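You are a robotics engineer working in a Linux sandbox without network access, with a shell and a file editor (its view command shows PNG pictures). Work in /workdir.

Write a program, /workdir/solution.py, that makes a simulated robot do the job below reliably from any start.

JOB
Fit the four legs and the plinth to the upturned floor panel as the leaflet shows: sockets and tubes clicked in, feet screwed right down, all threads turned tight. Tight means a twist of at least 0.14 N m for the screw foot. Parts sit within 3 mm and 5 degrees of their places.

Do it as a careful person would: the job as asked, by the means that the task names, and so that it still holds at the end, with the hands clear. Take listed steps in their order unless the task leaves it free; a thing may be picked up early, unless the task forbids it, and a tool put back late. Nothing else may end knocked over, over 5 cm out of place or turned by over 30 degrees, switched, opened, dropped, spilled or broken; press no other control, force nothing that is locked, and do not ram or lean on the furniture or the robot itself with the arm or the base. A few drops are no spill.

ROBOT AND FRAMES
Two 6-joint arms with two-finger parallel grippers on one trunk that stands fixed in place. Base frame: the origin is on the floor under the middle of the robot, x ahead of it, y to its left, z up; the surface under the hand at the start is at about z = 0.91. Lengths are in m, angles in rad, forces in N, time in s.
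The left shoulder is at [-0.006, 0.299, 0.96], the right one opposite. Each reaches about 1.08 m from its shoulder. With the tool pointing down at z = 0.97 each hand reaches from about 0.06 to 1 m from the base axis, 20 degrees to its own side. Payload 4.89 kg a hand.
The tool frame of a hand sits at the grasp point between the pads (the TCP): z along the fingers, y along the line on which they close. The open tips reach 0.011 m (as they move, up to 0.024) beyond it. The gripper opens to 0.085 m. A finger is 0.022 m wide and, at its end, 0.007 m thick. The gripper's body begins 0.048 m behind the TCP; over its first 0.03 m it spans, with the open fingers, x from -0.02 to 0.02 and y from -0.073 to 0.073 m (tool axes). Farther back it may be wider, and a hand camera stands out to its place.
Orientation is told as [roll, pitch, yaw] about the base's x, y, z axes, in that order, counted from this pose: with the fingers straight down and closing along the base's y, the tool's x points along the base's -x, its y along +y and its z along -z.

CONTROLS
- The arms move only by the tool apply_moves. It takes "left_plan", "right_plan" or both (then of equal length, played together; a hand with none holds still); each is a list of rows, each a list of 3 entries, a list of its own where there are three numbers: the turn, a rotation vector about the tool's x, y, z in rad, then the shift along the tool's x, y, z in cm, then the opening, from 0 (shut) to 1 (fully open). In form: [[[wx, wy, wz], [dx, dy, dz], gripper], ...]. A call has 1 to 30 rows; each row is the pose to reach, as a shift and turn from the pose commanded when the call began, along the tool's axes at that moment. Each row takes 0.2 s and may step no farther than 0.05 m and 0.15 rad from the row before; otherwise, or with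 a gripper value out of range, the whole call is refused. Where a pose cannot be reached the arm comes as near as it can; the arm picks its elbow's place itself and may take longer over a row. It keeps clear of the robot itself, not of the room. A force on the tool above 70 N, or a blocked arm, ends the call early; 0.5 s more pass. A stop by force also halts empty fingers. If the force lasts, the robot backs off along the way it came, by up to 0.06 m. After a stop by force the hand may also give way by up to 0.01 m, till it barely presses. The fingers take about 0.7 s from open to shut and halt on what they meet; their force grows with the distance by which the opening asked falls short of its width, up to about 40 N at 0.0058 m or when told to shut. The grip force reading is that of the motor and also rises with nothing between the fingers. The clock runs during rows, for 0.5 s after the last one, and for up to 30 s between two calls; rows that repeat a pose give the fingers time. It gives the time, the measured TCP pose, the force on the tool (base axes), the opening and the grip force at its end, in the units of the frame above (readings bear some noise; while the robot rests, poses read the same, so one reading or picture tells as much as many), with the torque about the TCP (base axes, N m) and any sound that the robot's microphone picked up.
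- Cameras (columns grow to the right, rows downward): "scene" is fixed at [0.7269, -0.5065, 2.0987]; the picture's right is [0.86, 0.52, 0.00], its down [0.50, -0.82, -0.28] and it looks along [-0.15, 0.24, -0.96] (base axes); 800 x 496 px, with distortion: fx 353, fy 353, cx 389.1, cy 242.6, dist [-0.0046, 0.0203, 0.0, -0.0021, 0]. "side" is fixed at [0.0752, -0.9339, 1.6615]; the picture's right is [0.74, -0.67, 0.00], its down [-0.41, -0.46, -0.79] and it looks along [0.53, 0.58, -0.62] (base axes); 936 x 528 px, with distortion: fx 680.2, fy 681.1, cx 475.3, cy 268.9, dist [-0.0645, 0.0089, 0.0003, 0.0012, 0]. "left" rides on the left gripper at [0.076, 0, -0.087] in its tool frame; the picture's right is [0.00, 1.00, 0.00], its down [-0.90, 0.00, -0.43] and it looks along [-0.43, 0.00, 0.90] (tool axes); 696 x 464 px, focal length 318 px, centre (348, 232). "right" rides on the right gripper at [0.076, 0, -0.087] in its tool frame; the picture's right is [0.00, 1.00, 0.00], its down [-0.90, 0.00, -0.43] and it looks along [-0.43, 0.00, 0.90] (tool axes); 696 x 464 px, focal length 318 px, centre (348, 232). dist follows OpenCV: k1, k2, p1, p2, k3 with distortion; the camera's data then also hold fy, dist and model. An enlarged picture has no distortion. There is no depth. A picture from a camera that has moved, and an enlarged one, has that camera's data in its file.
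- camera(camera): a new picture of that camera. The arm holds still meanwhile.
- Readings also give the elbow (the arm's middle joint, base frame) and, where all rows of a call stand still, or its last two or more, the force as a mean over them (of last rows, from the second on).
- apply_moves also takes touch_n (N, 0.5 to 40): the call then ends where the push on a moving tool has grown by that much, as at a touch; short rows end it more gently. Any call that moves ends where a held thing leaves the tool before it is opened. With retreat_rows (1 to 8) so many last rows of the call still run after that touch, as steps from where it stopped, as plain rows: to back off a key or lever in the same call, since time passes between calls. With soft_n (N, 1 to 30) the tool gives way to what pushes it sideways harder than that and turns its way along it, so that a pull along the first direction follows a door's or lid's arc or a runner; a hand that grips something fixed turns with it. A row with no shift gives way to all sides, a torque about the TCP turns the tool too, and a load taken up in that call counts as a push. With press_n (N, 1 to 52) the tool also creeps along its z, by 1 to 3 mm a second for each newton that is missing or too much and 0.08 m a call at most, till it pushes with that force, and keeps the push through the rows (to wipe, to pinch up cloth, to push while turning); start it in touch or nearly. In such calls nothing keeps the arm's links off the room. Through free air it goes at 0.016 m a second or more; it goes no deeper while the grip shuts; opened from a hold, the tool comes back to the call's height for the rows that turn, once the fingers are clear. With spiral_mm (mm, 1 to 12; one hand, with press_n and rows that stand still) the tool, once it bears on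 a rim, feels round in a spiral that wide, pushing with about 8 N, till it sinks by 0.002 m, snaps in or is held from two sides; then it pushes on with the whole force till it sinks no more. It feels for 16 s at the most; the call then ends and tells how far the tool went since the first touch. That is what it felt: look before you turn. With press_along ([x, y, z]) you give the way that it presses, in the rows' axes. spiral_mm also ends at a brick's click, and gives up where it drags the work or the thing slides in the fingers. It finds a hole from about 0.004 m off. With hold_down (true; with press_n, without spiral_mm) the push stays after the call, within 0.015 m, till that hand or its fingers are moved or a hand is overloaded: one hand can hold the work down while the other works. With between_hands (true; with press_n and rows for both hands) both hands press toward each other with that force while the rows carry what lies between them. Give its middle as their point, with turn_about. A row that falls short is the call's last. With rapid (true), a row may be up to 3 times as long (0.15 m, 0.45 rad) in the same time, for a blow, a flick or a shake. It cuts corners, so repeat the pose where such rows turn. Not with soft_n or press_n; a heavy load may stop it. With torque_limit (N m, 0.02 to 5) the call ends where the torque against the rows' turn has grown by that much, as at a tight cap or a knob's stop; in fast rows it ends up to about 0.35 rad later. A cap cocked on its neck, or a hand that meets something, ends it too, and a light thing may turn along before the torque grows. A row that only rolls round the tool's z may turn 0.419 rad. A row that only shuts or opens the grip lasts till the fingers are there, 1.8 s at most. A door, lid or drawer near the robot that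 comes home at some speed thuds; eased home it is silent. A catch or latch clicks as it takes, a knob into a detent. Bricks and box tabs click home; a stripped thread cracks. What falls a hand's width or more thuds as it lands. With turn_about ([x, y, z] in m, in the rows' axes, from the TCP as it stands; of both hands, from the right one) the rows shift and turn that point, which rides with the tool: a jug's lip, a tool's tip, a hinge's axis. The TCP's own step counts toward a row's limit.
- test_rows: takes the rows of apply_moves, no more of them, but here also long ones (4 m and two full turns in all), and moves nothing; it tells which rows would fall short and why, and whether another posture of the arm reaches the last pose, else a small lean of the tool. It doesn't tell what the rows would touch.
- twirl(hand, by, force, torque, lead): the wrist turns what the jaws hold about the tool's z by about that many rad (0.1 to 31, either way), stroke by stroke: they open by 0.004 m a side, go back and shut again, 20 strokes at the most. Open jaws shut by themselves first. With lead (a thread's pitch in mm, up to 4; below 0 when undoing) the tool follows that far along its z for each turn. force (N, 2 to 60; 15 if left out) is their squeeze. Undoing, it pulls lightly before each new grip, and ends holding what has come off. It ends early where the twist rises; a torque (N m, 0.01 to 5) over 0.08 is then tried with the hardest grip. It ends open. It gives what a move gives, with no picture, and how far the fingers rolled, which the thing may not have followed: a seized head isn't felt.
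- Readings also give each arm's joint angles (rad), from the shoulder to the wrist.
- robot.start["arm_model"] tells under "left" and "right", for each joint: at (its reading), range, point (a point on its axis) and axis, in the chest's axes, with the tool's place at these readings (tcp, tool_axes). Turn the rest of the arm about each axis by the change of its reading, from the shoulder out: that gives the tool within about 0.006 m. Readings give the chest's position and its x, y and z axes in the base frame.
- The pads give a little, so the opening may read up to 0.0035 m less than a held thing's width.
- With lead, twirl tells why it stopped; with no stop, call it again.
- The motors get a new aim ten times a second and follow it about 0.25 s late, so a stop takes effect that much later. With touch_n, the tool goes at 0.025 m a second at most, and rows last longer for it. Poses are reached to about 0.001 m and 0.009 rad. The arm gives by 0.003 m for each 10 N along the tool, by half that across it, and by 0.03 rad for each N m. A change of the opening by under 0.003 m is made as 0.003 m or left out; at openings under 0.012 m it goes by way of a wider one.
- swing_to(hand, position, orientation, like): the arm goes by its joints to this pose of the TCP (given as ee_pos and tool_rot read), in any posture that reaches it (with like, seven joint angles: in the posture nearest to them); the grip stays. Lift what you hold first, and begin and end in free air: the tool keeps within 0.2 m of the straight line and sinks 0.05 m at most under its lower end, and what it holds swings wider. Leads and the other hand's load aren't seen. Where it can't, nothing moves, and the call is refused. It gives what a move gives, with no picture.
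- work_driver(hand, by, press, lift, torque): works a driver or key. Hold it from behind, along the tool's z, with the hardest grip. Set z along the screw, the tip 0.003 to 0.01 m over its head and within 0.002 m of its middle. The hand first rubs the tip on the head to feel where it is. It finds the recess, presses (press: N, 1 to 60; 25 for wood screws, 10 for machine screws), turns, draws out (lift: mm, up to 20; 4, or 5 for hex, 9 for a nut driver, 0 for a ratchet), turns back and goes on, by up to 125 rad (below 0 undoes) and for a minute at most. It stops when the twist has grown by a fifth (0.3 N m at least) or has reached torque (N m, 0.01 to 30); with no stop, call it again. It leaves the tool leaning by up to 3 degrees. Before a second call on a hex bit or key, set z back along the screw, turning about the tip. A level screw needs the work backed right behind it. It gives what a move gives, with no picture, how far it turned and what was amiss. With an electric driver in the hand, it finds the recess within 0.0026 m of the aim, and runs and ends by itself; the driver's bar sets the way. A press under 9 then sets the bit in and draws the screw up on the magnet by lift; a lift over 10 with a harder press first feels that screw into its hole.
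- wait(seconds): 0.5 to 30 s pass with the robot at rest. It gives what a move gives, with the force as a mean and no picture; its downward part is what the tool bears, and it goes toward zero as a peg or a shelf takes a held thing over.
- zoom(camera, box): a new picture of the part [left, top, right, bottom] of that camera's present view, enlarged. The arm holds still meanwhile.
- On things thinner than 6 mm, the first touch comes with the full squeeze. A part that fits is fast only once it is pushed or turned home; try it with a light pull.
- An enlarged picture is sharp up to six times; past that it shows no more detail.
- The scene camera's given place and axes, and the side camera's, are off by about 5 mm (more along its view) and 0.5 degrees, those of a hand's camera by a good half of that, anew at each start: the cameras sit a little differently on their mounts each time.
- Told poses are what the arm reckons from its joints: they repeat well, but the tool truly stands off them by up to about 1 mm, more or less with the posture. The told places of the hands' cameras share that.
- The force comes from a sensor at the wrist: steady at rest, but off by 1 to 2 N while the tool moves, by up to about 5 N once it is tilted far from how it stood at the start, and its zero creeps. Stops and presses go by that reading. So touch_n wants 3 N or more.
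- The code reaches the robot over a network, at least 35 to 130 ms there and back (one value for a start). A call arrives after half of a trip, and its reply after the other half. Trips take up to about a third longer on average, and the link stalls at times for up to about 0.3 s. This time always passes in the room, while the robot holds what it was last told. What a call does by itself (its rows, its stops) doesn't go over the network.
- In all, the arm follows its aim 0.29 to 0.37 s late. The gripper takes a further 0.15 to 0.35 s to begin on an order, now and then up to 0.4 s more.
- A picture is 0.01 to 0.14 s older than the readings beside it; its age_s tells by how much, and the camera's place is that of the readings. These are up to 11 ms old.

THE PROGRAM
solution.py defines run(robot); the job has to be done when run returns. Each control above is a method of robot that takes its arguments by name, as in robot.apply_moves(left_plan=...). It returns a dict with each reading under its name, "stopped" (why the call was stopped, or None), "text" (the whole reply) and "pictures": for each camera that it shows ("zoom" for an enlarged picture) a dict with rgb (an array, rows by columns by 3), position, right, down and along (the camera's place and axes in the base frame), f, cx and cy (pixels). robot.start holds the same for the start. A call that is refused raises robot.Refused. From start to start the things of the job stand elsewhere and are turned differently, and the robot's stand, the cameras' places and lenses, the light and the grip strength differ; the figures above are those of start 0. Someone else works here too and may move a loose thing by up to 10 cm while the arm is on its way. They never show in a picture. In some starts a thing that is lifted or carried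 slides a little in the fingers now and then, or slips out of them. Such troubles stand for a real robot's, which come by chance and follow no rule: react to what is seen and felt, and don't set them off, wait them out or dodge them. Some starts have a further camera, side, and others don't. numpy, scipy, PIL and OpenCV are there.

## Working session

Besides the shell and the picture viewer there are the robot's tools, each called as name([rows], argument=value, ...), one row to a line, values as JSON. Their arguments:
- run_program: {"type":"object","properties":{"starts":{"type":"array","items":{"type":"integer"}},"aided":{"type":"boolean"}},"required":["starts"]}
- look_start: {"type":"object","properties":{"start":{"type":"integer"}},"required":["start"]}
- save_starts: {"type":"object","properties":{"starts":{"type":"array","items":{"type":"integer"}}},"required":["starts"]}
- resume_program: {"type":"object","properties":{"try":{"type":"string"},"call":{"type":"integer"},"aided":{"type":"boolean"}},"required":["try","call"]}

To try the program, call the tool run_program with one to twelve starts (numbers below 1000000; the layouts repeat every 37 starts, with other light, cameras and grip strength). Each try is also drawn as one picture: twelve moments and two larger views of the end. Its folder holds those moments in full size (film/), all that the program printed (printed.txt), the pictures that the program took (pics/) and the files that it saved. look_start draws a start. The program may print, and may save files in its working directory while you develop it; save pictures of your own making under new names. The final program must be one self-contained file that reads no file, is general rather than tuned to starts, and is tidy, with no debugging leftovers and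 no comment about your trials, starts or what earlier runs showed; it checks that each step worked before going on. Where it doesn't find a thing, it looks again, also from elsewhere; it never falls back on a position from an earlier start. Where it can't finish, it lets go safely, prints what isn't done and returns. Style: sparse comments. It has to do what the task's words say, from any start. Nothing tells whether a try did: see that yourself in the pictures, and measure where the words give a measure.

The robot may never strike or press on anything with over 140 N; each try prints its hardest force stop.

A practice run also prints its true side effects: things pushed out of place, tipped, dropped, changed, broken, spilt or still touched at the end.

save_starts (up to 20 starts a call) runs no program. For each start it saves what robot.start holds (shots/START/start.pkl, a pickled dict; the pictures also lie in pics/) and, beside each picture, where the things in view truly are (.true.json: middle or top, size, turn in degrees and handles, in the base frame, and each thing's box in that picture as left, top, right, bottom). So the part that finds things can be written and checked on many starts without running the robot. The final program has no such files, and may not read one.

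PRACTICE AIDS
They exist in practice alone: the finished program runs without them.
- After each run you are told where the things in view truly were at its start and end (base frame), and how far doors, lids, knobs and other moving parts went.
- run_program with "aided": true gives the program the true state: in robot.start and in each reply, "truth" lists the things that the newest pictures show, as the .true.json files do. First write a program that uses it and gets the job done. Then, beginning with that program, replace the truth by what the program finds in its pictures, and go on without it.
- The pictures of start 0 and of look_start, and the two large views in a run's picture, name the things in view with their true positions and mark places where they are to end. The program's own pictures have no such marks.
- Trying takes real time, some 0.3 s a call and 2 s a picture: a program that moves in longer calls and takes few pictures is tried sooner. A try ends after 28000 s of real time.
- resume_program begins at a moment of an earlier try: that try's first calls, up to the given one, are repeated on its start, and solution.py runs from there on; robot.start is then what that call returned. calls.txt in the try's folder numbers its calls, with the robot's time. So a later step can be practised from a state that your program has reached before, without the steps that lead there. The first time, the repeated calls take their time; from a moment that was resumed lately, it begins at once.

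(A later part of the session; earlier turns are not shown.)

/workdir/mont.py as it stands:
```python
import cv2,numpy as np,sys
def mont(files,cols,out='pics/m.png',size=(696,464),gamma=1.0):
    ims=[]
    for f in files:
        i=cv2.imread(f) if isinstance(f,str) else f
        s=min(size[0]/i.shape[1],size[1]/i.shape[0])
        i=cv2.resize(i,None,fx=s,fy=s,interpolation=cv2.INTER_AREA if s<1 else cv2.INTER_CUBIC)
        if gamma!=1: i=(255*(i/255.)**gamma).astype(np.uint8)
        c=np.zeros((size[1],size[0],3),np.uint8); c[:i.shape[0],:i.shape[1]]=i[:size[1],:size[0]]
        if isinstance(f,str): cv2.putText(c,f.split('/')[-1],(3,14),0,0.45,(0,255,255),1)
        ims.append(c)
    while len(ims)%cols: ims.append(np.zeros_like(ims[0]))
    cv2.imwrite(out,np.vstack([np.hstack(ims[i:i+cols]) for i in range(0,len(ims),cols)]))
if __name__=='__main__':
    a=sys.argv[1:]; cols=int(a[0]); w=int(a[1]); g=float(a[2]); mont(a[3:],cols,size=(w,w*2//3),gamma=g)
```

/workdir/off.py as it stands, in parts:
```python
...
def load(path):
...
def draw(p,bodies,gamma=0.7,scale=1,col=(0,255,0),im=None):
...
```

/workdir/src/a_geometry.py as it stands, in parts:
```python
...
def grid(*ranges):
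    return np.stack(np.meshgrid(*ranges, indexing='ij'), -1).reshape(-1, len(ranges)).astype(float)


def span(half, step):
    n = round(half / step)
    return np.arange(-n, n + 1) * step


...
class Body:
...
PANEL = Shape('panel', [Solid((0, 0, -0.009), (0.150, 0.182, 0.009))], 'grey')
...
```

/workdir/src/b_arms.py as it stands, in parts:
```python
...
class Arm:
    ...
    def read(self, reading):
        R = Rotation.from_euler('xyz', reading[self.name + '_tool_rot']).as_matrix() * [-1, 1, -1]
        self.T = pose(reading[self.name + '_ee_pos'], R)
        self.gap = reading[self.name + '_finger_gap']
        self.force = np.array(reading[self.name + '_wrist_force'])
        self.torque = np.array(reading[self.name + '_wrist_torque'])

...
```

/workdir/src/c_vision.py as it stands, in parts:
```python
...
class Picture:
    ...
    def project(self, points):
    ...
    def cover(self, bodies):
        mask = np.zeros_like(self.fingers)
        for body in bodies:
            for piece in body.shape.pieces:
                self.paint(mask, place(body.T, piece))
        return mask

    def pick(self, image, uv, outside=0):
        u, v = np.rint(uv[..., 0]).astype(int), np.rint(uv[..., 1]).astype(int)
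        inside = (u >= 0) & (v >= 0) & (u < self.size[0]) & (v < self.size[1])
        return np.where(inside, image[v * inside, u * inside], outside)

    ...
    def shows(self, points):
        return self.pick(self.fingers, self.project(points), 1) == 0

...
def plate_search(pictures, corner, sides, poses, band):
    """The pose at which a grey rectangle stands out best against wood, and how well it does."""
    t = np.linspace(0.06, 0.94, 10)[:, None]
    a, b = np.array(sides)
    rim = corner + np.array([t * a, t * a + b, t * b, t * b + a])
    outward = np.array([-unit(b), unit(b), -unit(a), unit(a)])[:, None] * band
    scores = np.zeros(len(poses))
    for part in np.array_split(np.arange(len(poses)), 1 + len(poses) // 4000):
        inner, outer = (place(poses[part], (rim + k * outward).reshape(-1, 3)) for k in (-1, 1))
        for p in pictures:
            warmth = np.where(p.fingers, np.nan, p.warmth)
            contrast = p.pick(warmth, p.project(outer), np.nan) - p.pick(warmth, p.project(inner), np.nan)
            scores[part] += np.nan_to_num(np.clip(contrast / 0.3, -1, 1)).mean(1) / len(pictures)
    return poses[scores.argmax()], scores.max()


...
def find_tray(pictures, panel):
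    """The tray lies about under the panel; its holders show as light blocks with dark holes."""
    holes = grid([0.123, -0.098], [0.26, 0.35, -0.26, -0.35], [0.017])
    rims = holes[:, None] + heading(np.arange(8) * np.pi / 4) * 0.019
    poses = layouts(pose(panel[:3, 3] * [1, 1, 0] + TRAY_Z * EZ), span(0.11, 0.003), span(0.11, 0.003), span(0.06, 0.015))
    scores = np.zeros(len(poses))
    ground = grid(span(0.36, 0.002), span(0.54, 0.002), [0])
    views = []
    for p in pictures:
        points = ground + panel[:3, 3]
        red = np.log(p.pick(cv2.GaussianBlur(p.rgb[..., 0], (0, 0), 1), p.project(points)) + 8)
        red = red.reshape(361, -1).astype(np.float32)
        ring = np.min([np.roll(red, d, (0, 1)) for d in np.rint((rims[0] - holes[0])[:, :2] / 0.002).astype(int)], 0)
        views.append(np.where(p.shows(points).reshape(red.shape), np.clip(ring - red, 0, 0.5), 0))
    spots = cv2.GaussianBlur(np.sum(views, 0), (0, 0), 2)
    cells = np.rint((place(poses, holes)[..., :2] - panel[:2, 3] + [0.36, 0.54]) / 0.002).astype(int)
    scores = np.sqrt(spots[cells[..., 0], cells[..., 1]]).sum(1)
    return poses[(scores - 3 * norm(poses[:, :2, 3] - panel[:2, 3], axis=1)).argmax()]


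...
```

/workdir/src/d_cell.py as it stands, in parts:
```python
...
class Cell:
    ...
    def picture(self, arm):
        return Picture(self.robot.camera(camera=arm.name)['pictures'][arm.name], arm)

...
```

run_program(starts=[2,4,5,6,7,8,9,10,11,17,23,25], aided=true)

```text
start 2: the program ran to its end; ended at 75 s after 47 calls; force stops 0; side effects: none; picture: runs/016_start2/film.png
truly, at the start (base frame, m): unit floor panel middle [0.739, -0.05, 0.928], turned -90.0 degrees; plinth board middle [0.967, -0.037, 0.991], turned -90.0 degrees; leg socket middle [0.708, 0.21, 0.941], turned 66.0 degrees; leg socket middle [0.59, 0.312, 0.941], turned -36.0 degrees; leg socket middle [0.59, -0.286, 0.941], turned 174.0 degrees; leg socket middle [0.591, -0.458, 0.931], turned 63.0 degrees; leg tube middle [0.812, 0.195, 0.976], turned -152.0 degrees; leg tube middle [0.792, 0.274, 0.935], turned -35.0 degrees; leg tube middle [0.784, -0.299, 0.935], turned 27.0 degrees; leg tube middle [0.762, -0.434, 0.935], turned 56.0 degrees; screw foot middle [0.919, 0.228, 0.935], turned 133.0 degrees; screw foot middle [0.799, 0.364, 0.935], turned -92.0 degrees; screw foot middle [0.862, -0.31, 0.945], turned -90.0 degrees; screw foot middle [0.84, -0.475, 0.929], turned 170.0 degrees; leg parts board middle [0.739, -0.05, 0.925], turned -90.0 degrees
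truly, at the end (base frame, m): unit floor panel middle [0.739, -0.05, 0.928], turned -90.0 degrees; plinth board middle [0.967, -0.037, 0.991], turned -90.0 degrees; leg socket middle [0.708, 0.21, 0.941], turned 66.0 degrees; leg socket middle [0.59, 0.312, 0.941], turned -36.0 degrees; leg socket middle [0.59, -0.286, 0.941], turned 174.0 degrees; leg socket middle [0.591, -0.458, 0.931], turned 63.0 degrees; leg tube middle [0.812, 0.195, 0.976], turned -152.0 degrees; leg tube middle [0.792, 0.274, 0.935], turned -35.0 degrees; leg tube middle [0.784, -0.299, 0.935], turned 27.0 degrees; leg tube middle [0.762, -0.434, 0.935], turned 56.0 degrees; screw foot middle [0.919, 0.228, 0.935], turned 133.0 degrees; screw foot middle [0.799, 0.364, 0.935], turned -92.0 degrees; screw foot middle [0.862, -0.31, 0.945], turned -90.0 degrees; screw foot middle [0.84, -0.475, 0.929], turned 170.0 degrees; plinth stand middle [0.981, -0.037, 0.929], turned -90.0 degrees; leg parts board middle [0.739, -0.05, 0.925], turned -90.0 degrees
panel [ 0.7381 -0.0496  0.937 ] 0.25 [[1.6, 1.1, 4.8, -1.1, -4.5, -2.1], [0.8, -3.7, -2.0, 3.1, 1.2, -0.2]] cpu 1.7874343329999998

start 4: the program ran to its end; ended at 73 s after 46 calls; force stops 0; side effects: none; picture: runs/016_start4/film.png
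truly, at the start (base frame, m): unit floor panel middle [0.585, -0.048, 0.928], turned -91.0 degrees; plinth board middle [0.841, -0.012, 0.991], turned -93.0 degrees; leg socket middle [0.421, 0.222, 0.938], turned 132.0 degrees; leg socket middle [0.512, 0.36, 0.938], turned 8.0 degrees; leg socket middle [0.485, -0.307, 0.947], turned -91.0 degrees; leg socket middle [0.423, -0.444, 0.94], turned 163.0 degrees; leg tube middle [0.637, 0.228, 0.935], turned -3.0 degrees; leg tube middle [0.659, 0.302, 0.935], turned -72.0 degrees; leg tube middle [0.527, -0.367, 0.976], turned -102.0 degrees; leg tube middle [0.559, -0.434, 0.935], turned -62.0 degrees; screw foot middle [0.71, 0.211, 0.945], turned -91.0 degrees; screw foot middle [0.771, 0.354, 0.935], turned 72.0 degrees; screw foot middle [0.705, -0.309, 0.945], turned -91.0 degrees; screw foot middle [0.662, -0.424, 0.944], turned -146.0 degrees; leg parts board middle [0.585, -0.048, 0.925], turned -91.0 degrees
truly, at the end (base frame, m): unit floor panel middle [0.585, -0.048, 0.928], turned -91.0 degrees; plinth board middle [0.841, -0.012, 0.991], turned -93.0 degrees; leg socket middle [0.421, 0.222, 0.938], turned 132.0 degrees; leg socket middle [0.512, 0.36, 0.938], turned 8.0 degrees; leg socket middle [0.485, -0.307, 0.947], turned -91.0 degrees; leg socket middle [0.423, -0.444, 0.94], turned 163.0 degrees; leg tube middle [0.637, 0.228, 0.935], turned -3.0 degrees; leg tube middle [0.659, 0.302, 0.935], turned -72.0 degrees; leg tube middle [0.527, -0.367, 0.976], turned -102.0 degrees; leg tube middle [0.559, -0.434, 0.935], turned -62.0 degrees; screw foot middle [0.71, 0.211, 0.945], turned -91.0 degrees; screw foot middle [0.771, 0.354, 0.935], turned 72.0 degrees; screw foot middle [0.705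, -0.309, 0.945], turned -91.0 degrees; screw foot middle [0.662, -0.424, 0.944], turned -146.0 degrees; plinth stand middle [0.854, -0.013, 0.929], turned -93.0 degrees; leg parts board middle [0.585, -0.048, 0.925], turned -91.0 degrees
panel [ 0.5844 -0.0485  0.937 ] -0.54 [[1.5, 0.5, -1.5, -2.4, 0.5, 0.2], [-0.9, -0.3, -6.2, 1.2, -0.5, 1.0]] cpu 1.8029996700000002

start 5: the program ran to its end; ended at 75 s after 46 calls; force stops 0; side effects: none; picture: runs/016_start5/film.png
truly, at the start (base frame, m): unit floor panel middle [0.642, -0.149, 0.928], turned -90.0 degrees; plinth board middle [0.898, -0.151, 0.991], turned -92.0 degrees; leg socket middle [0.543, 0.111, 0.947], turned -90.0 degrees; leg socket middle [0.543, 0.201, 0.947], turned -90.0 degrees; leg socket middle [0.589, -0.389, 0.941], turned -118.0 degrees; leg socket middle [0.483, -0.542, 0.94], turned -113.0 degrees; leg tube middle [0.682, 0.167, 0.935], turned 1.0 degrees; leg tube middle [0.541, 0.351, 0.926], turned -77.0 degrees; leg tube middle [0.683, -0.409, 0.935], turned 17.0 degrees; leg tube middle [0.65, -0.532, 0.935], turned -62.0 degrees; screw foot middle [0.632, 0.097, 0.944], turned -154.0 degrees; screw foot middle [0.715, 0.237, 0.944], turned 159.0 degrees; screw foot middle [0.766, -0.408, 0.945], turned -90.0 degrees; screw foot middle [0.716, -0.522, 0.944], turned 104.0 degrees; leg parts board middle [0.642, -0.149, 0.925], turned -90.0 degrees
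truly, at the end (base frame, m): unit floor panel middle [0.642, -0.149, 0.928], turned -90.0 degrees; plinth board middle [0.898, -0.151, 0.991], turned -92.0 degrees; leg socket middle [0.543, 0.111, 0.947], turned -90.0 degrees; leg socket middle [0.543, 0.201, 0.947], turned -90.0 degrees; leg socket middle [0.589, -0.389, 0.941], turned -118.0 degrees; leg socket middle [0.483, -0.542, 0.94], turned -113.0 degrees; leg tube middle [0.682, 0.167, 0.935], turned 1.0 degrees; leg tube middle [0.541, 0.351, 0.926], turned -77.0 degrees; leg tube middle [0.683, -0.409, 0.935], turned 17.0 degrees; leg tube middle [0.65, -0.532, 0.935], turned -62.0 degrees; screw foot middle [0.632, 0.097, 0.944], turned -154.0 degrees; screw foot middle [0.715, 0.237, 0.944], turned 159.0 degrees; screw foot middle [0.766, -0.408, 0.945], turned -90.0 degrees; screw foot middle [0.716, -0.522, 0.944], turned 104.0 degrees; plinth stand middle [0.912, -0.151, 0.929], turned -92.0 degrees; leg parts board middle [0.642, -0.149, 0.925], turned -90.0 degrees
panel [ 0.6416 -0.1486  0.937 ] 0.26 [[3.8, -1.9, 2.1, 1.0, 3.4, 2.4], [-0.2, -1.7, -5.6, 0.9, -2.5, -0.4]] cpu 1.77801835

start 6: the program ran to its end; ended at 74 s after 46 calls; force stops 0; side effects: none; picture: runs/016_start6/film.png
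truly, at the start (base frame, m): unit floor panel middle [0.639, 0.0, 0.928], turned -90.0 degrees; plinth board middle [0.933, 0.015, 0.991], turned 86.0 degrees; leg socket middle [0.542, 0.26, 0.947], turned -90.0 degrees; leg socket middle [0.519, 0.418, 0.932], turned 24.0 degrees; leg socket middle [0.582, -0.246, 0.941], turned -60.0 degrees; leg socket middle [0.512, -0.413, 0.932], turned -39.0 degrees; leg tube middle [0.62, 0.26, 0.976], turned -120.0 degrees; leg tube middle [0.615, 0.337, 0.935], turned 21.0 degrees; leg tube middle [0.685, -0.346, 0.935], turned 63.0 degrees; leg tube middle [0.648, -0.408, 0.934], turned -90.0 degrees; screw foot middle [0.83, 0.289, 0.929], turned -94.0 degrees; screw foot middle [0.724, 0.361, 0.945], turned 127.0 degrees; screw foot middle [0.804, -0.315, 0.944], turned -5.0 degrees; screw foot middle [0.73, -0.414, 0.935], turned 28.0 degrees; leg parts board middle [0.639, 0.0, 0.925], turned -90.0 degrees
truly, at the end (base frame, m): unit floor panel middle [0.639, 0.0, 0.928], turned -90.0 degrees; plinth board middle [0.933, 0.015, 0.991], turned 86.0 degrees; leg socket middle [0.542, 0.26, 0.947], turned -90.0 degrees; leg socket middle [0.519, 0.418, 0.932], turned 24.0 degrees; leg socket middle [0.582, -0.246, 0.941], turned -60.0 degrees; leg socket middle [0.512, -0.413, 0.932], turned -39.0 degrees; leg tube middle [0.62, 0.26, 0.976], turned -120.0 degrees; leg tube middle [0.615, 0.337, 0.935], turned 21.0 degrees; leg tube middle [0.685, -0.346, 0.935], turned 63.0 degrees; leg tube middle [0.648, -0.408, 0.934], turned -90.0 degrees; screw foot middle [0.83, 0.289, 0.929], turned -94.0 degrees; screw foot middle [0.724, 0.361, 0.945], turned 127.0 degrees; screw foot middle [0.804, -0.315, 0.944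], turned -5.0 degrees; screw foot middle [0.73, -0.414, 0.935], turned 28.0 degrees; plinth stand middle [0.929, 0.005, 0.929], turned -92.0 degrees; leg parts board middle [0.639, 0.0, 0.925], turned -90.0 degrees
panel [ 6.394e-01 -2.000e-04  9.370e-01] -0.03 [[2.9, -0.5, -2.4, 1.2, -4.1, 0.0], [-1.3, -0.6, -2.4, 2.2, 1.9, -3.6]] cpu 1.792286556

start 7: the program ran to its end; ended at 72 s after 46 calls; force stops 0; side effects: none; picture: runs/016_start7/film.png
truly, at the start (base frame, m): unit floor panel middle [0.589, -0.1, 0.928], turned -90.0 degrees; plinth board middle [0.866, 0.079, 0.991], turned 78.0 degrees; leg socket middle [0.491, 0.16, 0.947], turned -90.0 degrees; leg socket middle [0.447, 0.244, 0.941], turned -112.0 degrees; leg socket middle [0.492, -0.36, 0.947], turned -90.0 degrees; leg socket middle [0.424, -0.463, 0.938], turned -16.0 degrees; leg tube middle [0.622, 0.196, 0.935], turned 52.0 degrees; leg tube middle [0.632, 0.261, 0.935], turned -75.0 degrees; leg tube middle [0.632, -0.394, 0.935], turned -38.0 degrees; leg tube middle [0.602, -0.45, 0.976], turned -90.0 degrees; screw foot middle [0.711, 0.16, 0.945], turned -90.0 degrees; screw foot middle [0.574, 0.315, 0.935], turned -97.0 degrees; screw foot middle [0.781, -0.488, 0.929], turned -103.0 degrees; screw foot middle [0.673, -0.463, 0.945], turned -31.0 degrees; leg parts board middle [0.589, -0.1, 0.925], turned -90.0 degrees
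truly, at the end (base frame, m): unit floor panel middle [0.589, -0.1, 0.928], turned -90.0 degrees; plinth board middle [0.866, 0.079, 0.991], turned 78.0 degrees; leg socket middle [0.491, 0.16, 0.947], turned -90.0 degrees; leg socket middle [0.447, 0.244, 0.941], turned -112.0 degrees; leg socket middle [0.492, -0.36, 0.947], turned -90.0 degrees; leg socket middle [0.424, -0.463, 0.938], turned -16.0 degrees; leg tube middle [0.622, 0.196, 0.935], turned 52.0 degrees; leg tube middle [0.632, 0.261, 0.935], turned -75.0 degrees; leg tube middle [0.632, -0.394, 0.935], turned -38.0 degrees; leg tube middle [0.602, -0.45, 0.976], turned -90.0 degrees; screw foot middle [0.711, 0.16, 0.945], turned -90.0 degrees; screw foot middle [0.574, 0.315, 0.935], turned -97.0 degrees; screw foot middle [0.781, -0.488, 0.929], turned -103.0 degrees; screw foot middle [0.673, -0.463, 0.945], turned -31.0 degrees; plinth stand middle [0.843, -0.032, 0.929], turned -93.0 degrees; leg parts board middle [0.589, -0.1, 0.925], turned -90.0 degrees
panel [ 0.588  -0.0996  0.937 ] 0.18 [[3.7, -1.4, 1.7, -1.7, -3.0, -1.1], [-0.6, 0.7, -3.9, 0.5, 1.8, -0.2]] cpu 1.8346666919999999

start 8: the program ran to its end; ended at 76 s after 46 calls; force stops 0; side effects: none; picture: runs/016_start8/film.png
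truly, at the start (base frame, m): unit floor panel middle [0.639, 0.0, 0.928], turned -90.0 degrees; plinth board middle [0.987, 0.027, 0.982], turned 89.0 degrees; leg socket middle [0.474, 0.275, 0.94], turned -92.0 degrees; leg socket middle [0.475, 0.381, 0.938], turned 126.0 degrees; leg socket middle [0.483, -0.252, 0.94], turned -21.0 degrees; leg socket middle [0.499, -0.415, 0.932], turned -25.0 degrees; leg tube middle [0.641, 0.298, 0.935], turned 36.0 degrees; leg tube middle [0.682, 0.389, 0.935], turned 100.0 degrees; leg tube middle [0.596, -0.202, 0.935], turned 154.0 degrees; leg tube middle [0.627, -0.292, 0.935], turned 141.0 degrees; screw foot middle [0.721, 0.278, 0.945], turned -90.0 degrees; screw foot middle [0.829, 0.338, 0.929], turned -23.0 degrees; screw foot middle [0.695, -0.24, 0.944], turned 1.0 degrees; screw foot middle [0.769, -0.436, 0.929], turned -10.0 degrees; leg parts board middle [0.639, 0.0, 0.925], turned -90.0 degrees
truly, at the end (base frame, m): unit floor panel middle [0.639, 0.0, 0.928], turned -90.0 degrees; plinth board middle [0.987, 0.027, 0.982], turned 89.0 degrees; leg socket middle [0.474, 0.275, 0.94], turned -92.0 degrees; leg socket middle [0.475, 0.381, 0.938], turned 126.0 degrees; leg socket middle [0.483, -0.252, 0.94], turned -21.0 degrees; leg socket middle [0.499, -0.415, 0.932], turned -25.0 degrees; leg tube middle [0.641, 0.298, 0.935], turned 36.0 degrees; leg tube middle [0.682, 0.389, 0.935], turned 100.0 degrees; leg tube middle [0.596, -0.202, 0.935], turned 154.0 degrees; leg tube middle [0.627, -0.292, 0.935], turned 141.0 degrees; screw foot middle [0.721, 0.278, 0.945], turned -90.0 degrees; screw foot middle [0.829, 0.338, 0.929], turned -23.0 degrees; screw foot middle [0.695, -0.24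, 0.944], turned 1.0 degrees; screw foot middle [0.769, -0.436, 0.929], turned -10.0 degrees; plinth stand middle [0.884, 0.0, 0.929], turned -90.0 degrees; leg parts board middle [0.639, 0.0, 0.925], turned -90.0 degrees
panel [6.381e-01 2.000e-04 9.370e-01] -0.28 [[3.6, -0.8, -1.0, -4.5, -1.7, 2.1], [-1.5, 1.0, -1.3, 5.3, 1.8, -3.1]] cpu 1.874053365

start 9: the program ran to its end; ended at 71 s after 46 calls; force stops 0; side effects: none; picture: runs/016_start9/film.png
truly, at the start (base frame, m): unit floor panel middle [0.639, -0.1, 0.928], turned -90.0 degrees; plinth board middle [0.889, -0.06, 0.991], turned -88.0 degrees; leg socket middle [0.481, 0.179, 0.94], turned -41.0 degrees; leg socket middle [0.507, 0.315, 0.931], turned -44.0 degrees; leg socket middle [0.475, -0.36, 0.94], turned -136.0 degrees; leg socket middle [0.533, -0.514, 0.931], turned -128.0 degrees; leg tube middle [0.605, 0.166, 0.935], turned 56.0 degrees; leg tube middle [0.7, 0.241, 0.935], turned -51.0 degrees; leg tube middle [0.608, -0.423, 0.976], turned -48.0 degrees; leg tube middle [0.643, -0.503, 0.934], turned -90.0 degrees; screw foot middle [0.676, 0.13, 0.944], turned -44.0 degrees; screw foot middle [0.629, 0.242, 0.944], turned 98.0 degrees; screw foot middle [0.761, -0.36, 0.945], turned -90.0 degrees; screw foot middle [0.681, -0.414, 0.944], turned 108.0 degrees; leg parts board middle [0.639, -0.1, 0.925], turned -90.0 degrees
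truly, at the end (base frame, m): unit floor panel middle [0.639, -0.1, 0.928], turned -90.0 degrees; plinth board middle [0.889, -0.06, 0.991], turned -88.0 degrees; leg socket middle [0.481, 0.179, 0.94], turned -41.0 degrees; leg socket middle [0.507, 0.315, 0.931], turned -44.0 degrees; leg socket middle [0.475, -0.36, 0.94], turned -136.0 degrees; leg socket middle [0.533, -0.514, 0.931], turned -128.0 degrees; leg tube middle [0.605, 0.166, 0.935], turned 56.0 degrees; leg tube middle [0.7, 0.241, 0.935], turned -51.0 degrees; leg tube middle [0.608, -0.423, 0.976], turned -48.0 degrees; leg tube middle [0.643, -0.503, 0.934], turned -90.0 degrees; screw foot middle [0.676, 0.13, 0.944], turned -44.0 degrees; screw foot middle [0.629, 0.242, 0.944], turned 98.0 degrees; screw foot middle [0.761, -0.36, 0.945], turned -90.0 degrees; screw foot middle [0.681, -0.414, 0.944], turned 108.0 degrees; plinth stand middle [0.902, -0.059, 0.929], turned -88.0 degrees; leg parts board middle [0.639, -0.1, 0.925], turned -90.0 degrees
panel [ 0.6389 -0.1003  0.937 ] -0.1 [[-1.1, 2.1, 6.8, -1.1, 2.0, 3.2], [2.4, 1.0, -1.9, 1.2, -0.0, -3.2]] cpu 1.783159892

start 10: the program ran to its end; ended at 72 s after 46 calls; force stops 0; side effects: none; picture: runs/016_start10/film.png
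truly, at the start (base frame, m): unit floor panel middle [0.689, 0.0, 0.928], turned -90.0 degrees; plinth board middle [0.921, 0.007, 0.991], turned 87.0 degrees; leg socket middle [0.53, 0.248, 0.94], turned 73.0 degrees; leg socket middle [0.614, 0.418, 0.932], turned 103.0 degrees; leg socket middle [0.53, -0.319, 0.94], turned 171.0 degrees; leg socket middle [0.623, -0.42, 0.932], turned -69.0 degrees; leg tube middle [0.675, 0.273, 0.935], turned 2.0 degrees; leg tube middle [0.729, 0.362, 0.935], turned -74.0 degrees; leg tube middle [0.669, -0.291, 0.935], turned -37.0 degrees; leg tube middle [0.728, -0.376, 0.935], turned -10.0 degrees; screw foot middle [0.767, 0.239, 0.944], turned 15.0 degrees; screw foot middle [0.88, 0.365, 0.929], turned 94.0 degrees; screw foot middle [0.76, -0.26, 0.944], turned -13.0 degrees; screw foot middle [0.854, -0.309, 0.944], turned -32.0 degrees; leg parts board middle [0.689, 0.0, 0.925], turned -90.0 degrees
truly, at the end (base frame, m): unit floor panel middle [0.689, 0.0, 0.928], turned -90.0 degrees; plinth board middle [0.921, 0.007, 0.991], turned 87.0 degrees; leg socket middle [0.53, 0.248, 0.94], turned 73.0 degrees; leg socket middle [0.614, 0.418, 0.932], turned 103.0 degrees; leg socket middle [0.53, -0.319, 0.94], turned 171.0 degrees; leg socket middle [0.623, -0.42, 0.932], turned -69.0 degrees; leg tube middle [0.675, 0.273, 0.935], turned 2.0 degrees; leg tube middle [0.729, 0.362, 0.935], turned -74.0 degrees; leg tube middle [0.669, -0.291, 0.935], turned -37.0 degrees; leg tube middle [0.728, -0.376, 0.935], turned -10.0 degrees; screw foot middle [0.767, 0.239, 0.944], turned 15.0 degrees; screw foot middle [0.88, 0.365, 0.929], turned 94.0 degrees; screw foot middle [0.76, -0.26, 0.944], turned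 -13.0 degrees; screw foot middle [0.854, -0.309, 0.944], turned -32.0 degrees; plinth stand middle [0.934, 0.0, 0.929], turned -90.0 degrees; leg parts board middle [0.689, 0.0, 0.925], turned -90.0 degrees
panel [6.895e-01 3.000e-04 9.370e-01] 0.16 [[-0.9, 0.6, -4.6, 1.0, -1.0, -1.8], [0.7, -2.4, 3.4, -1.6, -1.8, 2.8]] cpu 1.7731859399999998

start 11: the program ran to its end; ended at 80 s after 48 calls; force stops 0; side effects: none; picture: runs/016_start11/film.png
truly, at the start (base frame, m): unit floor panel middle [0.794, -0.053, 0.928], turned -90.0 degrees; plinth board middle [1.02, -0.05, 0.991], turned -90.0 degrees; leg socket middle [0.746, 0.186, 0.941], turned -99.0 degrees; leg socket middle [0.619, 0.33, 0.932], turned -58.0 degrees; leg socket middle [0.654, -0.315, 0.941], turned -43.0 degrees; leg socket middle [0.637, -0.42, 0.94], turned 146.0 degrees; leg tube middle [0.83, 0.228, 0.935], turned 36.0 degrees; leg tube middle [0.806, 0.335, 0.935], turned -51.0 degrees; leg tube middle [0.795, -0.279, 0.935], turned -5.0 degrees; leg tube middle [0.846, -0.384, 0.935], turned 14.0 degrees; screw foot middle [1.029, 0.227, 0.935], turned -13.0 degrees; screw foot middle [0.934, 0.36, 0.935], turned -179.0 degrees; screw foot middle [0.916, -0.313, 0.945], turned -90.0 degrees; screw foot middle [0.884, -0.465, 0.935], turned 61.0 degrees; leg parts board middle [0.794, -0.053, 0.925], turned -90.0 degrees
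truly, at the end (base frame, m): unit floor panel middle [0.794, -0.053, 0.928], turned -90.0 degrees; plinth board middle [1.02, -0.05, 0.991], turned -90.0 degrees; leg socket middle [0.746, 0.186, 0.941], turned -99.0 degrees; leg socket middle [0.619, 0.33, 0.932], turned -58.0 degrees; leg socket middle [0.654, -0.315, 0.941], turned -43.0 degrees; leg socket middle [0.637, -0.42, 0.94], turned 146.0 degrees; leg tube middle [0.83, 0.228, 0.935], turned 36.0 degrees; leg tube middle [0.806, 0.335, 0.935], turned -51.0 degrees; leg tube middle [0.795, -0.279, 0.935], turned -5.0 degrees; leg tube middle [0.846, -0.384, 0.935], turned 14.0 degrees; screw foot middle [1.029, 0.227, 0.935], turned -13.0 degrees; screw foot middle [0.934, 0.36, 0.935], turned -179.0 degrees; screw foot middle [0.916, -0.313, 0.945], turned -90.0 degrees; screw foot middle [0.884, -0.465, 0.935], turned 61.0 degrees; plinth stand middle [1.034, -0.05, 0.929], turned -90.0 degrees; leg parts board middle [0.794, -0.053, 0.925], turned -90.0 degrees
panel [ 0.7942 -0.0525  0.937 ] 0.11 [[-1.9, -0.3, 1.0, 0.9, 7.3, -0.8], [2.9, -1.1, -8.2, -1.2, -0.2, 4.4]] cpu 1.826878859

start 17: the program ran to its end; ended at 80 s after 46 calls; force stops 0; side effects: none; picture: runs/016_start17/film.png
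truly, at the start (base frame, m): unit floor panel middle [0.734, -0.066, 0.928], turned -90.0 degrees; plinth board middle [1.002, 0.044, 0.991], turned -99.0 degrees; leg socket middle [0.571, 0.195, 0.938], turned 51.0 degrees; leg socket middle [0.603, 0.336, 0.938], turned -156.0 degrees; leg socket middle [0.57, -0.337, 0.94], turned -117.0 degrees; leg socket middle [0.691, -0.438, 0.94], turned -2.0 degrees; leg tube middle [0.749, 0.194, 0.976], turned -90.0 degrees; leg tube middle [0.712, 0.272, 0.935], turned 7.0 degrees; leg tube middle [0.784, -0.299, 0.976], turned 57.0 degrees; leg tube middle [0.796, -0.38, 0.935], turned -28.0 degrees; screw foot middle [0.82, 0.312, 0.945], turned 44.0 degrees; screw foot middle [0.929, 0.332, 0.932], turned 96.0 degrees; screw foot middle [0.893, -0.375, 0.945], turned -77.0 degrees; screw foot middle [0.895, -0.464, 0.944], turned 123.0 degrees; leg parts board middle [0.734, -0.066, 0.925], turned -90.0 degrees
truly, at the end (base frame, m): unit floor panel middle [0.734, -0.066, 0.928], turned -90.0 degrees; plinth board middle [1.002, 0.044, 0.991], turned -99.0 degrees; leg socket middle [0.571, 0.195, 0.938], turned 51.0 degrees; leg socket middle [0.603, 0.336, 0.938], turned -156.0 degrees; leg socket middle [0.57, -0.337, 0.94], turned -117.0 degrees; leg socket middle [0.691, -0.438, 0.94], turned -2.0 degrees; leg tube middle [0.749, 0.194, 0.976], turned -90.0 degrees; leg tube middle [0.712, 0.272, 0.935], turned 7.0 degrees; leg tube middle [0.784, -0.299, 0.976], turned 57.0 degrees; leg tube middle [0.796, -0.38, 0.935], turned -28.0 degrees; screw foot middle [0.82, 0.312, 0.945], turned 44.0 degrees; screw foot middle [0.929, 0.332, 0.932], turned 96.0 degrees; screw foot middle [0.893, -0.375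, 0.945], turned -77.0 degrees; screw foot middle [0.895, -0.464, 0.944], turned 123.0 degrees; plinth stand middle [1.015, 0.041, 0.929], turned -99.0 degrees; leg parts board middle [0.734, -0.066, 0.925], turned -90.0 degrees
panel [ 0.7338 -0.0666  0.937 ] -0.34 [[-1.2, -0.8, 2.1, 1.4, 0.6, -0.2], [-0.0, -1.5, 2.4, 1.1, -1.2, 2.1]] cpu 1.877509692

start 23: the program ran to its end; ended at 76 s after 47 calls; force stops 0; side effects: none; picture: runs/016_start23/film.png
truly, at the start (base frame, m): unit floor panel middle [0.739, -0.15, 0.928], turned -90.0 degrees; plinth board middle [1.003, -0.153, 0.991], turned -91.0 degrees; leg socket middle [0.596, 0.092, 0.941], turned -136.0 degrees; leg socket middle [0.64, 0.255, 0.938], turned -175.0 degrees; leg socket middle [0.583, -0.485, 0.94], turned -20.0 degrees; leg socket middle [0.67, -0.575, 0.932], turned -17.0 degrees; leg tube middle [0.708, 0.111, 0.935], turned -120.0 degrees; leg tube middle [0.779, 0.135, 0.935], turned 149.0 degrees; leg tube middle [0.713, -0.419, 0.935], turned -114.0 degrees; leg tube middle [0.765, -0.569, 0.932], turned -90.0 degrees; screw foot middle [0.931, 0.17, 0.929], turned 70.0 degrees; screw foot middle [0.86, 0.327, 0.935], turned -153.0 degrees; screw foot middle [0.822, -0.496, 0.945], turned -140.0 degrees; screw foot middle [0.782, -0.406, 0.944], turned 16.0 degrees; leg parts board middle [0.739, -0.15, 0.925], turned -90.0 degrees
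truly, at the end (base frame, m): unit floor panel middle [0.739, -0.15, 0.928], turned -90.0 degrees; plinth board middle [1.003, -0.153, 0.991], turned -91.0 degrees; leg socket middle [0.596, 0.092, 0.941], turned -136.0 degrees; leg socket middle [0.64, 0.255, 0.938], turned -175.0 degrees; leg socket middle [0.583, -0.485, 0.94], turned -20.0 degrees; leg socket middle [0.67, -0.575, 0.932], turned -17.0 degrees; leg tube middle [0.708, 0.111, 0.935], turned -120.0 degrees; leg tube middle [0.779, 0.135, 0.935], turned 149.0 degrees; leg tube middle [0.713, -0.419, 0.935], turned -114.0 degrees; leg tube middle [0.765, -0.569, 0.932], turned -90.0 degrees; screw foot middle [0.931, 0.17, 0.929], turned 70.0 degrees; screw foot middle [0.86, 0.327, 0.935], turned -153.0 degrees; screw foot middle [0.822, -0.496, 0.945], turned -140.0 degrees; screw foot middle [0.782, -0.406, 0.944], turned 16.0 degrees; plinth stand middle [1.016, -0.153, 0.929], turned -91.0 degrees; leg parts board middle [0.739, -0.15, 0.925], turned -90.0 degrees
panel [ 0.7392 -0.1499  0.937 ] 0.12 [[-4.4, -1.1, -2.1, -3.1, -1.5, 2.4], [1.6, -0.2, 4.3, 1.1, 1.3, -0.1]] cpu 1.8402682330000002

start 25: the program ran to its end; ended at 74 s after 46 calls; force stops 0; side effects: none; picture: runs/016_start25/film.png
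truly, at the start (base frame, m): unit floor panel middle [0.677, -0.008, 0.928], turned -90.0 degrees; plinth board middle [0.922, 0.157, 0.991], turned 85.0 degrees; leg socket middle [0.619, 0.291, 0.941], turned -29.0 degrees; leg socket middle [0.6, 0.434, 0.936], turned 125.0 degrees; leg socket middle [0.582, -0.268, 0.947], turned -90.0 degrees; leg socket middle [0.623, -0.367, 0.941], turned 139.0 degrees; leg tube middle [0.736, 0.238, 0.935], turned -12.0 degrees; leg tube middle [0.735, 0.4, 0.934], turned 90.0 degrees; leg tube middle [0.692, -0.267, 0.976], turned -90.0 degrees; leg tube middle [0.726, -0.355, 0.935], turned -32.0 degrees; screw foot middle [0.798, 0.253, 0.945], turned -90.0 degrees; screw foot middle [0.797, 0.343, 0.945], turned -90.0 degrees; screw foot middle [0.802, -0.267, 0.945], turned -90.0 degrees; screw foot middle [0.872, -0.365, 0.929], turned 61.0 degrees; leg parts board middle [0.677, -0.008, 0.925], turned -90.0 degrees
truly, at the end (base frame, m): unit floor panel middle [0.677, -0.008, 0.928], turned -90.0 degrees; plinth board middle [0.922, 0.157, 0.991], turned 85.0 degrees; leg socket middle [0.619, 0.291, 0.941], turned -29.0 degrees; leg socket middle [0.6, 0.434, 0.936], turned 125.0 degrees; leg socket middle [0.582, -0.268, 0.947], turned -90.0 degrees; leg socket middle [0.623, -0.367, 0.941], turned 139.0 degrees; leg tube middle [0.736, 0.238, 0.935], turned -12.0 degrees; leg tube middle [0.735, 0.4, 0.934], turned 90.0 degrees; leg tube middle [0.692, -0.267, 0.976], turned -90.0 degrees; leg tube middle [0.726, -0.355, 0.935], turned -32.0 degrees; screw foot middle [0.798, 0.253, 0.945], turned -90.0 degrees; screw foot middle [0.797, 0.343, 0.945], turned -90.0 degrees; screw foot middle [0.802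, -0.267, 0.945], turned -90.0 degrees; screw foot middle [0.872, -0.365, 0.929], turned 61.0 degrees; plinth stand middle [0.928, 0.005, 0.929], turned -91.0 degrees; leg parts board middle [0.677, -0.008, 0.925], turned -90.0 degrees
panel [ 0.6779 -0.007   0.937 ] 0.55 [[-2.6, -0.5, 3.5, 0.5, -3.2, -5.1], [-0.6, 2.8, 2.6, -5.7, -2.8, 1.4]] cpu 1.8964912909999998
```

```bash
cd /workdir && python3 - <<'EOF'
s=open('src/c_vision.py').read()
s=s.replace("    scores = np.zeros(len(poses))\n    ground =","    ground =")
s+='''

def dark_depth(picture, ground, greys):
    """How far each pixel lies inside a patch that may be a dark part (px, below 0 outside)."""
    seen = picture.pick(picture.warmth, picture.project(ground[picture.shows(ground)]))
    cool, wood = np.percentile(seen, [2, 70]) if len(seen) else (0, 0.5)
    light = cv2.GaussianBlur(picture.rgb.mean(2), (0, 0), 1)
    patch = picture.warmth < wood - 0.45 * max(wood - cool, 0.35) + 0.25 * np.exp(-light / 15)
    for body in greys:
        region = (cv2.dilate(picture.cover([body]), np.ones((5, 5))) > 0) & (picture.fingers == 0)
        if region.any():
            patch &= ~region | (light < 0.55 * np.median(light[region]))
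    patch = cv2.morphologyEx(patch.astype(np.uint8), cv2.MORPH_OPEN, np.ones((3, 3)))
    patch = cv2.morphologyEx(patch, cv2.MORPH_CLOSE, np.ones((3, 3)))
    depth = cv2.distanceTransform(patch, cv2.DIST_L2, 3) - cv2.distanceTransform(1 - patch, cv2.DIST_L2, 3)
    return np.where(picture.fingers, np.nan, depth - 0.5 * np.sign(depth))
'''
open('src/c_vision.py','w').write(s)
EOF
cat > t_tmp.py <<'EOF'
from off import *
import sys
ims=[]
for f in sorted(glob.glob('runs/01[56]_*/data.pkl')):
    d=load(f); s=f.split('start')[1].split('/')[0]
    for tag,sg,k in (('side_left',1,0),('side_right',-1,2)):
        p=[p for p in d['pics'] if p.tag==tag][k]
        ground=d['panel'][:3,3]+[0,.36*sg,-.017]+grid(span(.2,.01),span(.2,.01),[0])
        D=dark_depth(p,ground,[Body(PANEL,d['panel'])])
        im=draw(p,[]); c,_=cv2.findContours((D>0).astype(np.uint8),1,1); cv2.drawContours(im,c,-1,(0,255,0),1); cv2.putText(im,s,(90,30),0,1,(0,255,255),2)
        ims.append(im[:330,80:620])
mont(ims[:16],4,size=(500,306)); mont(ims[16:],4,size=(500,306),out='pics/m2.png')
EOF
python3 t_tmp.py
```

```text
(no output)
```

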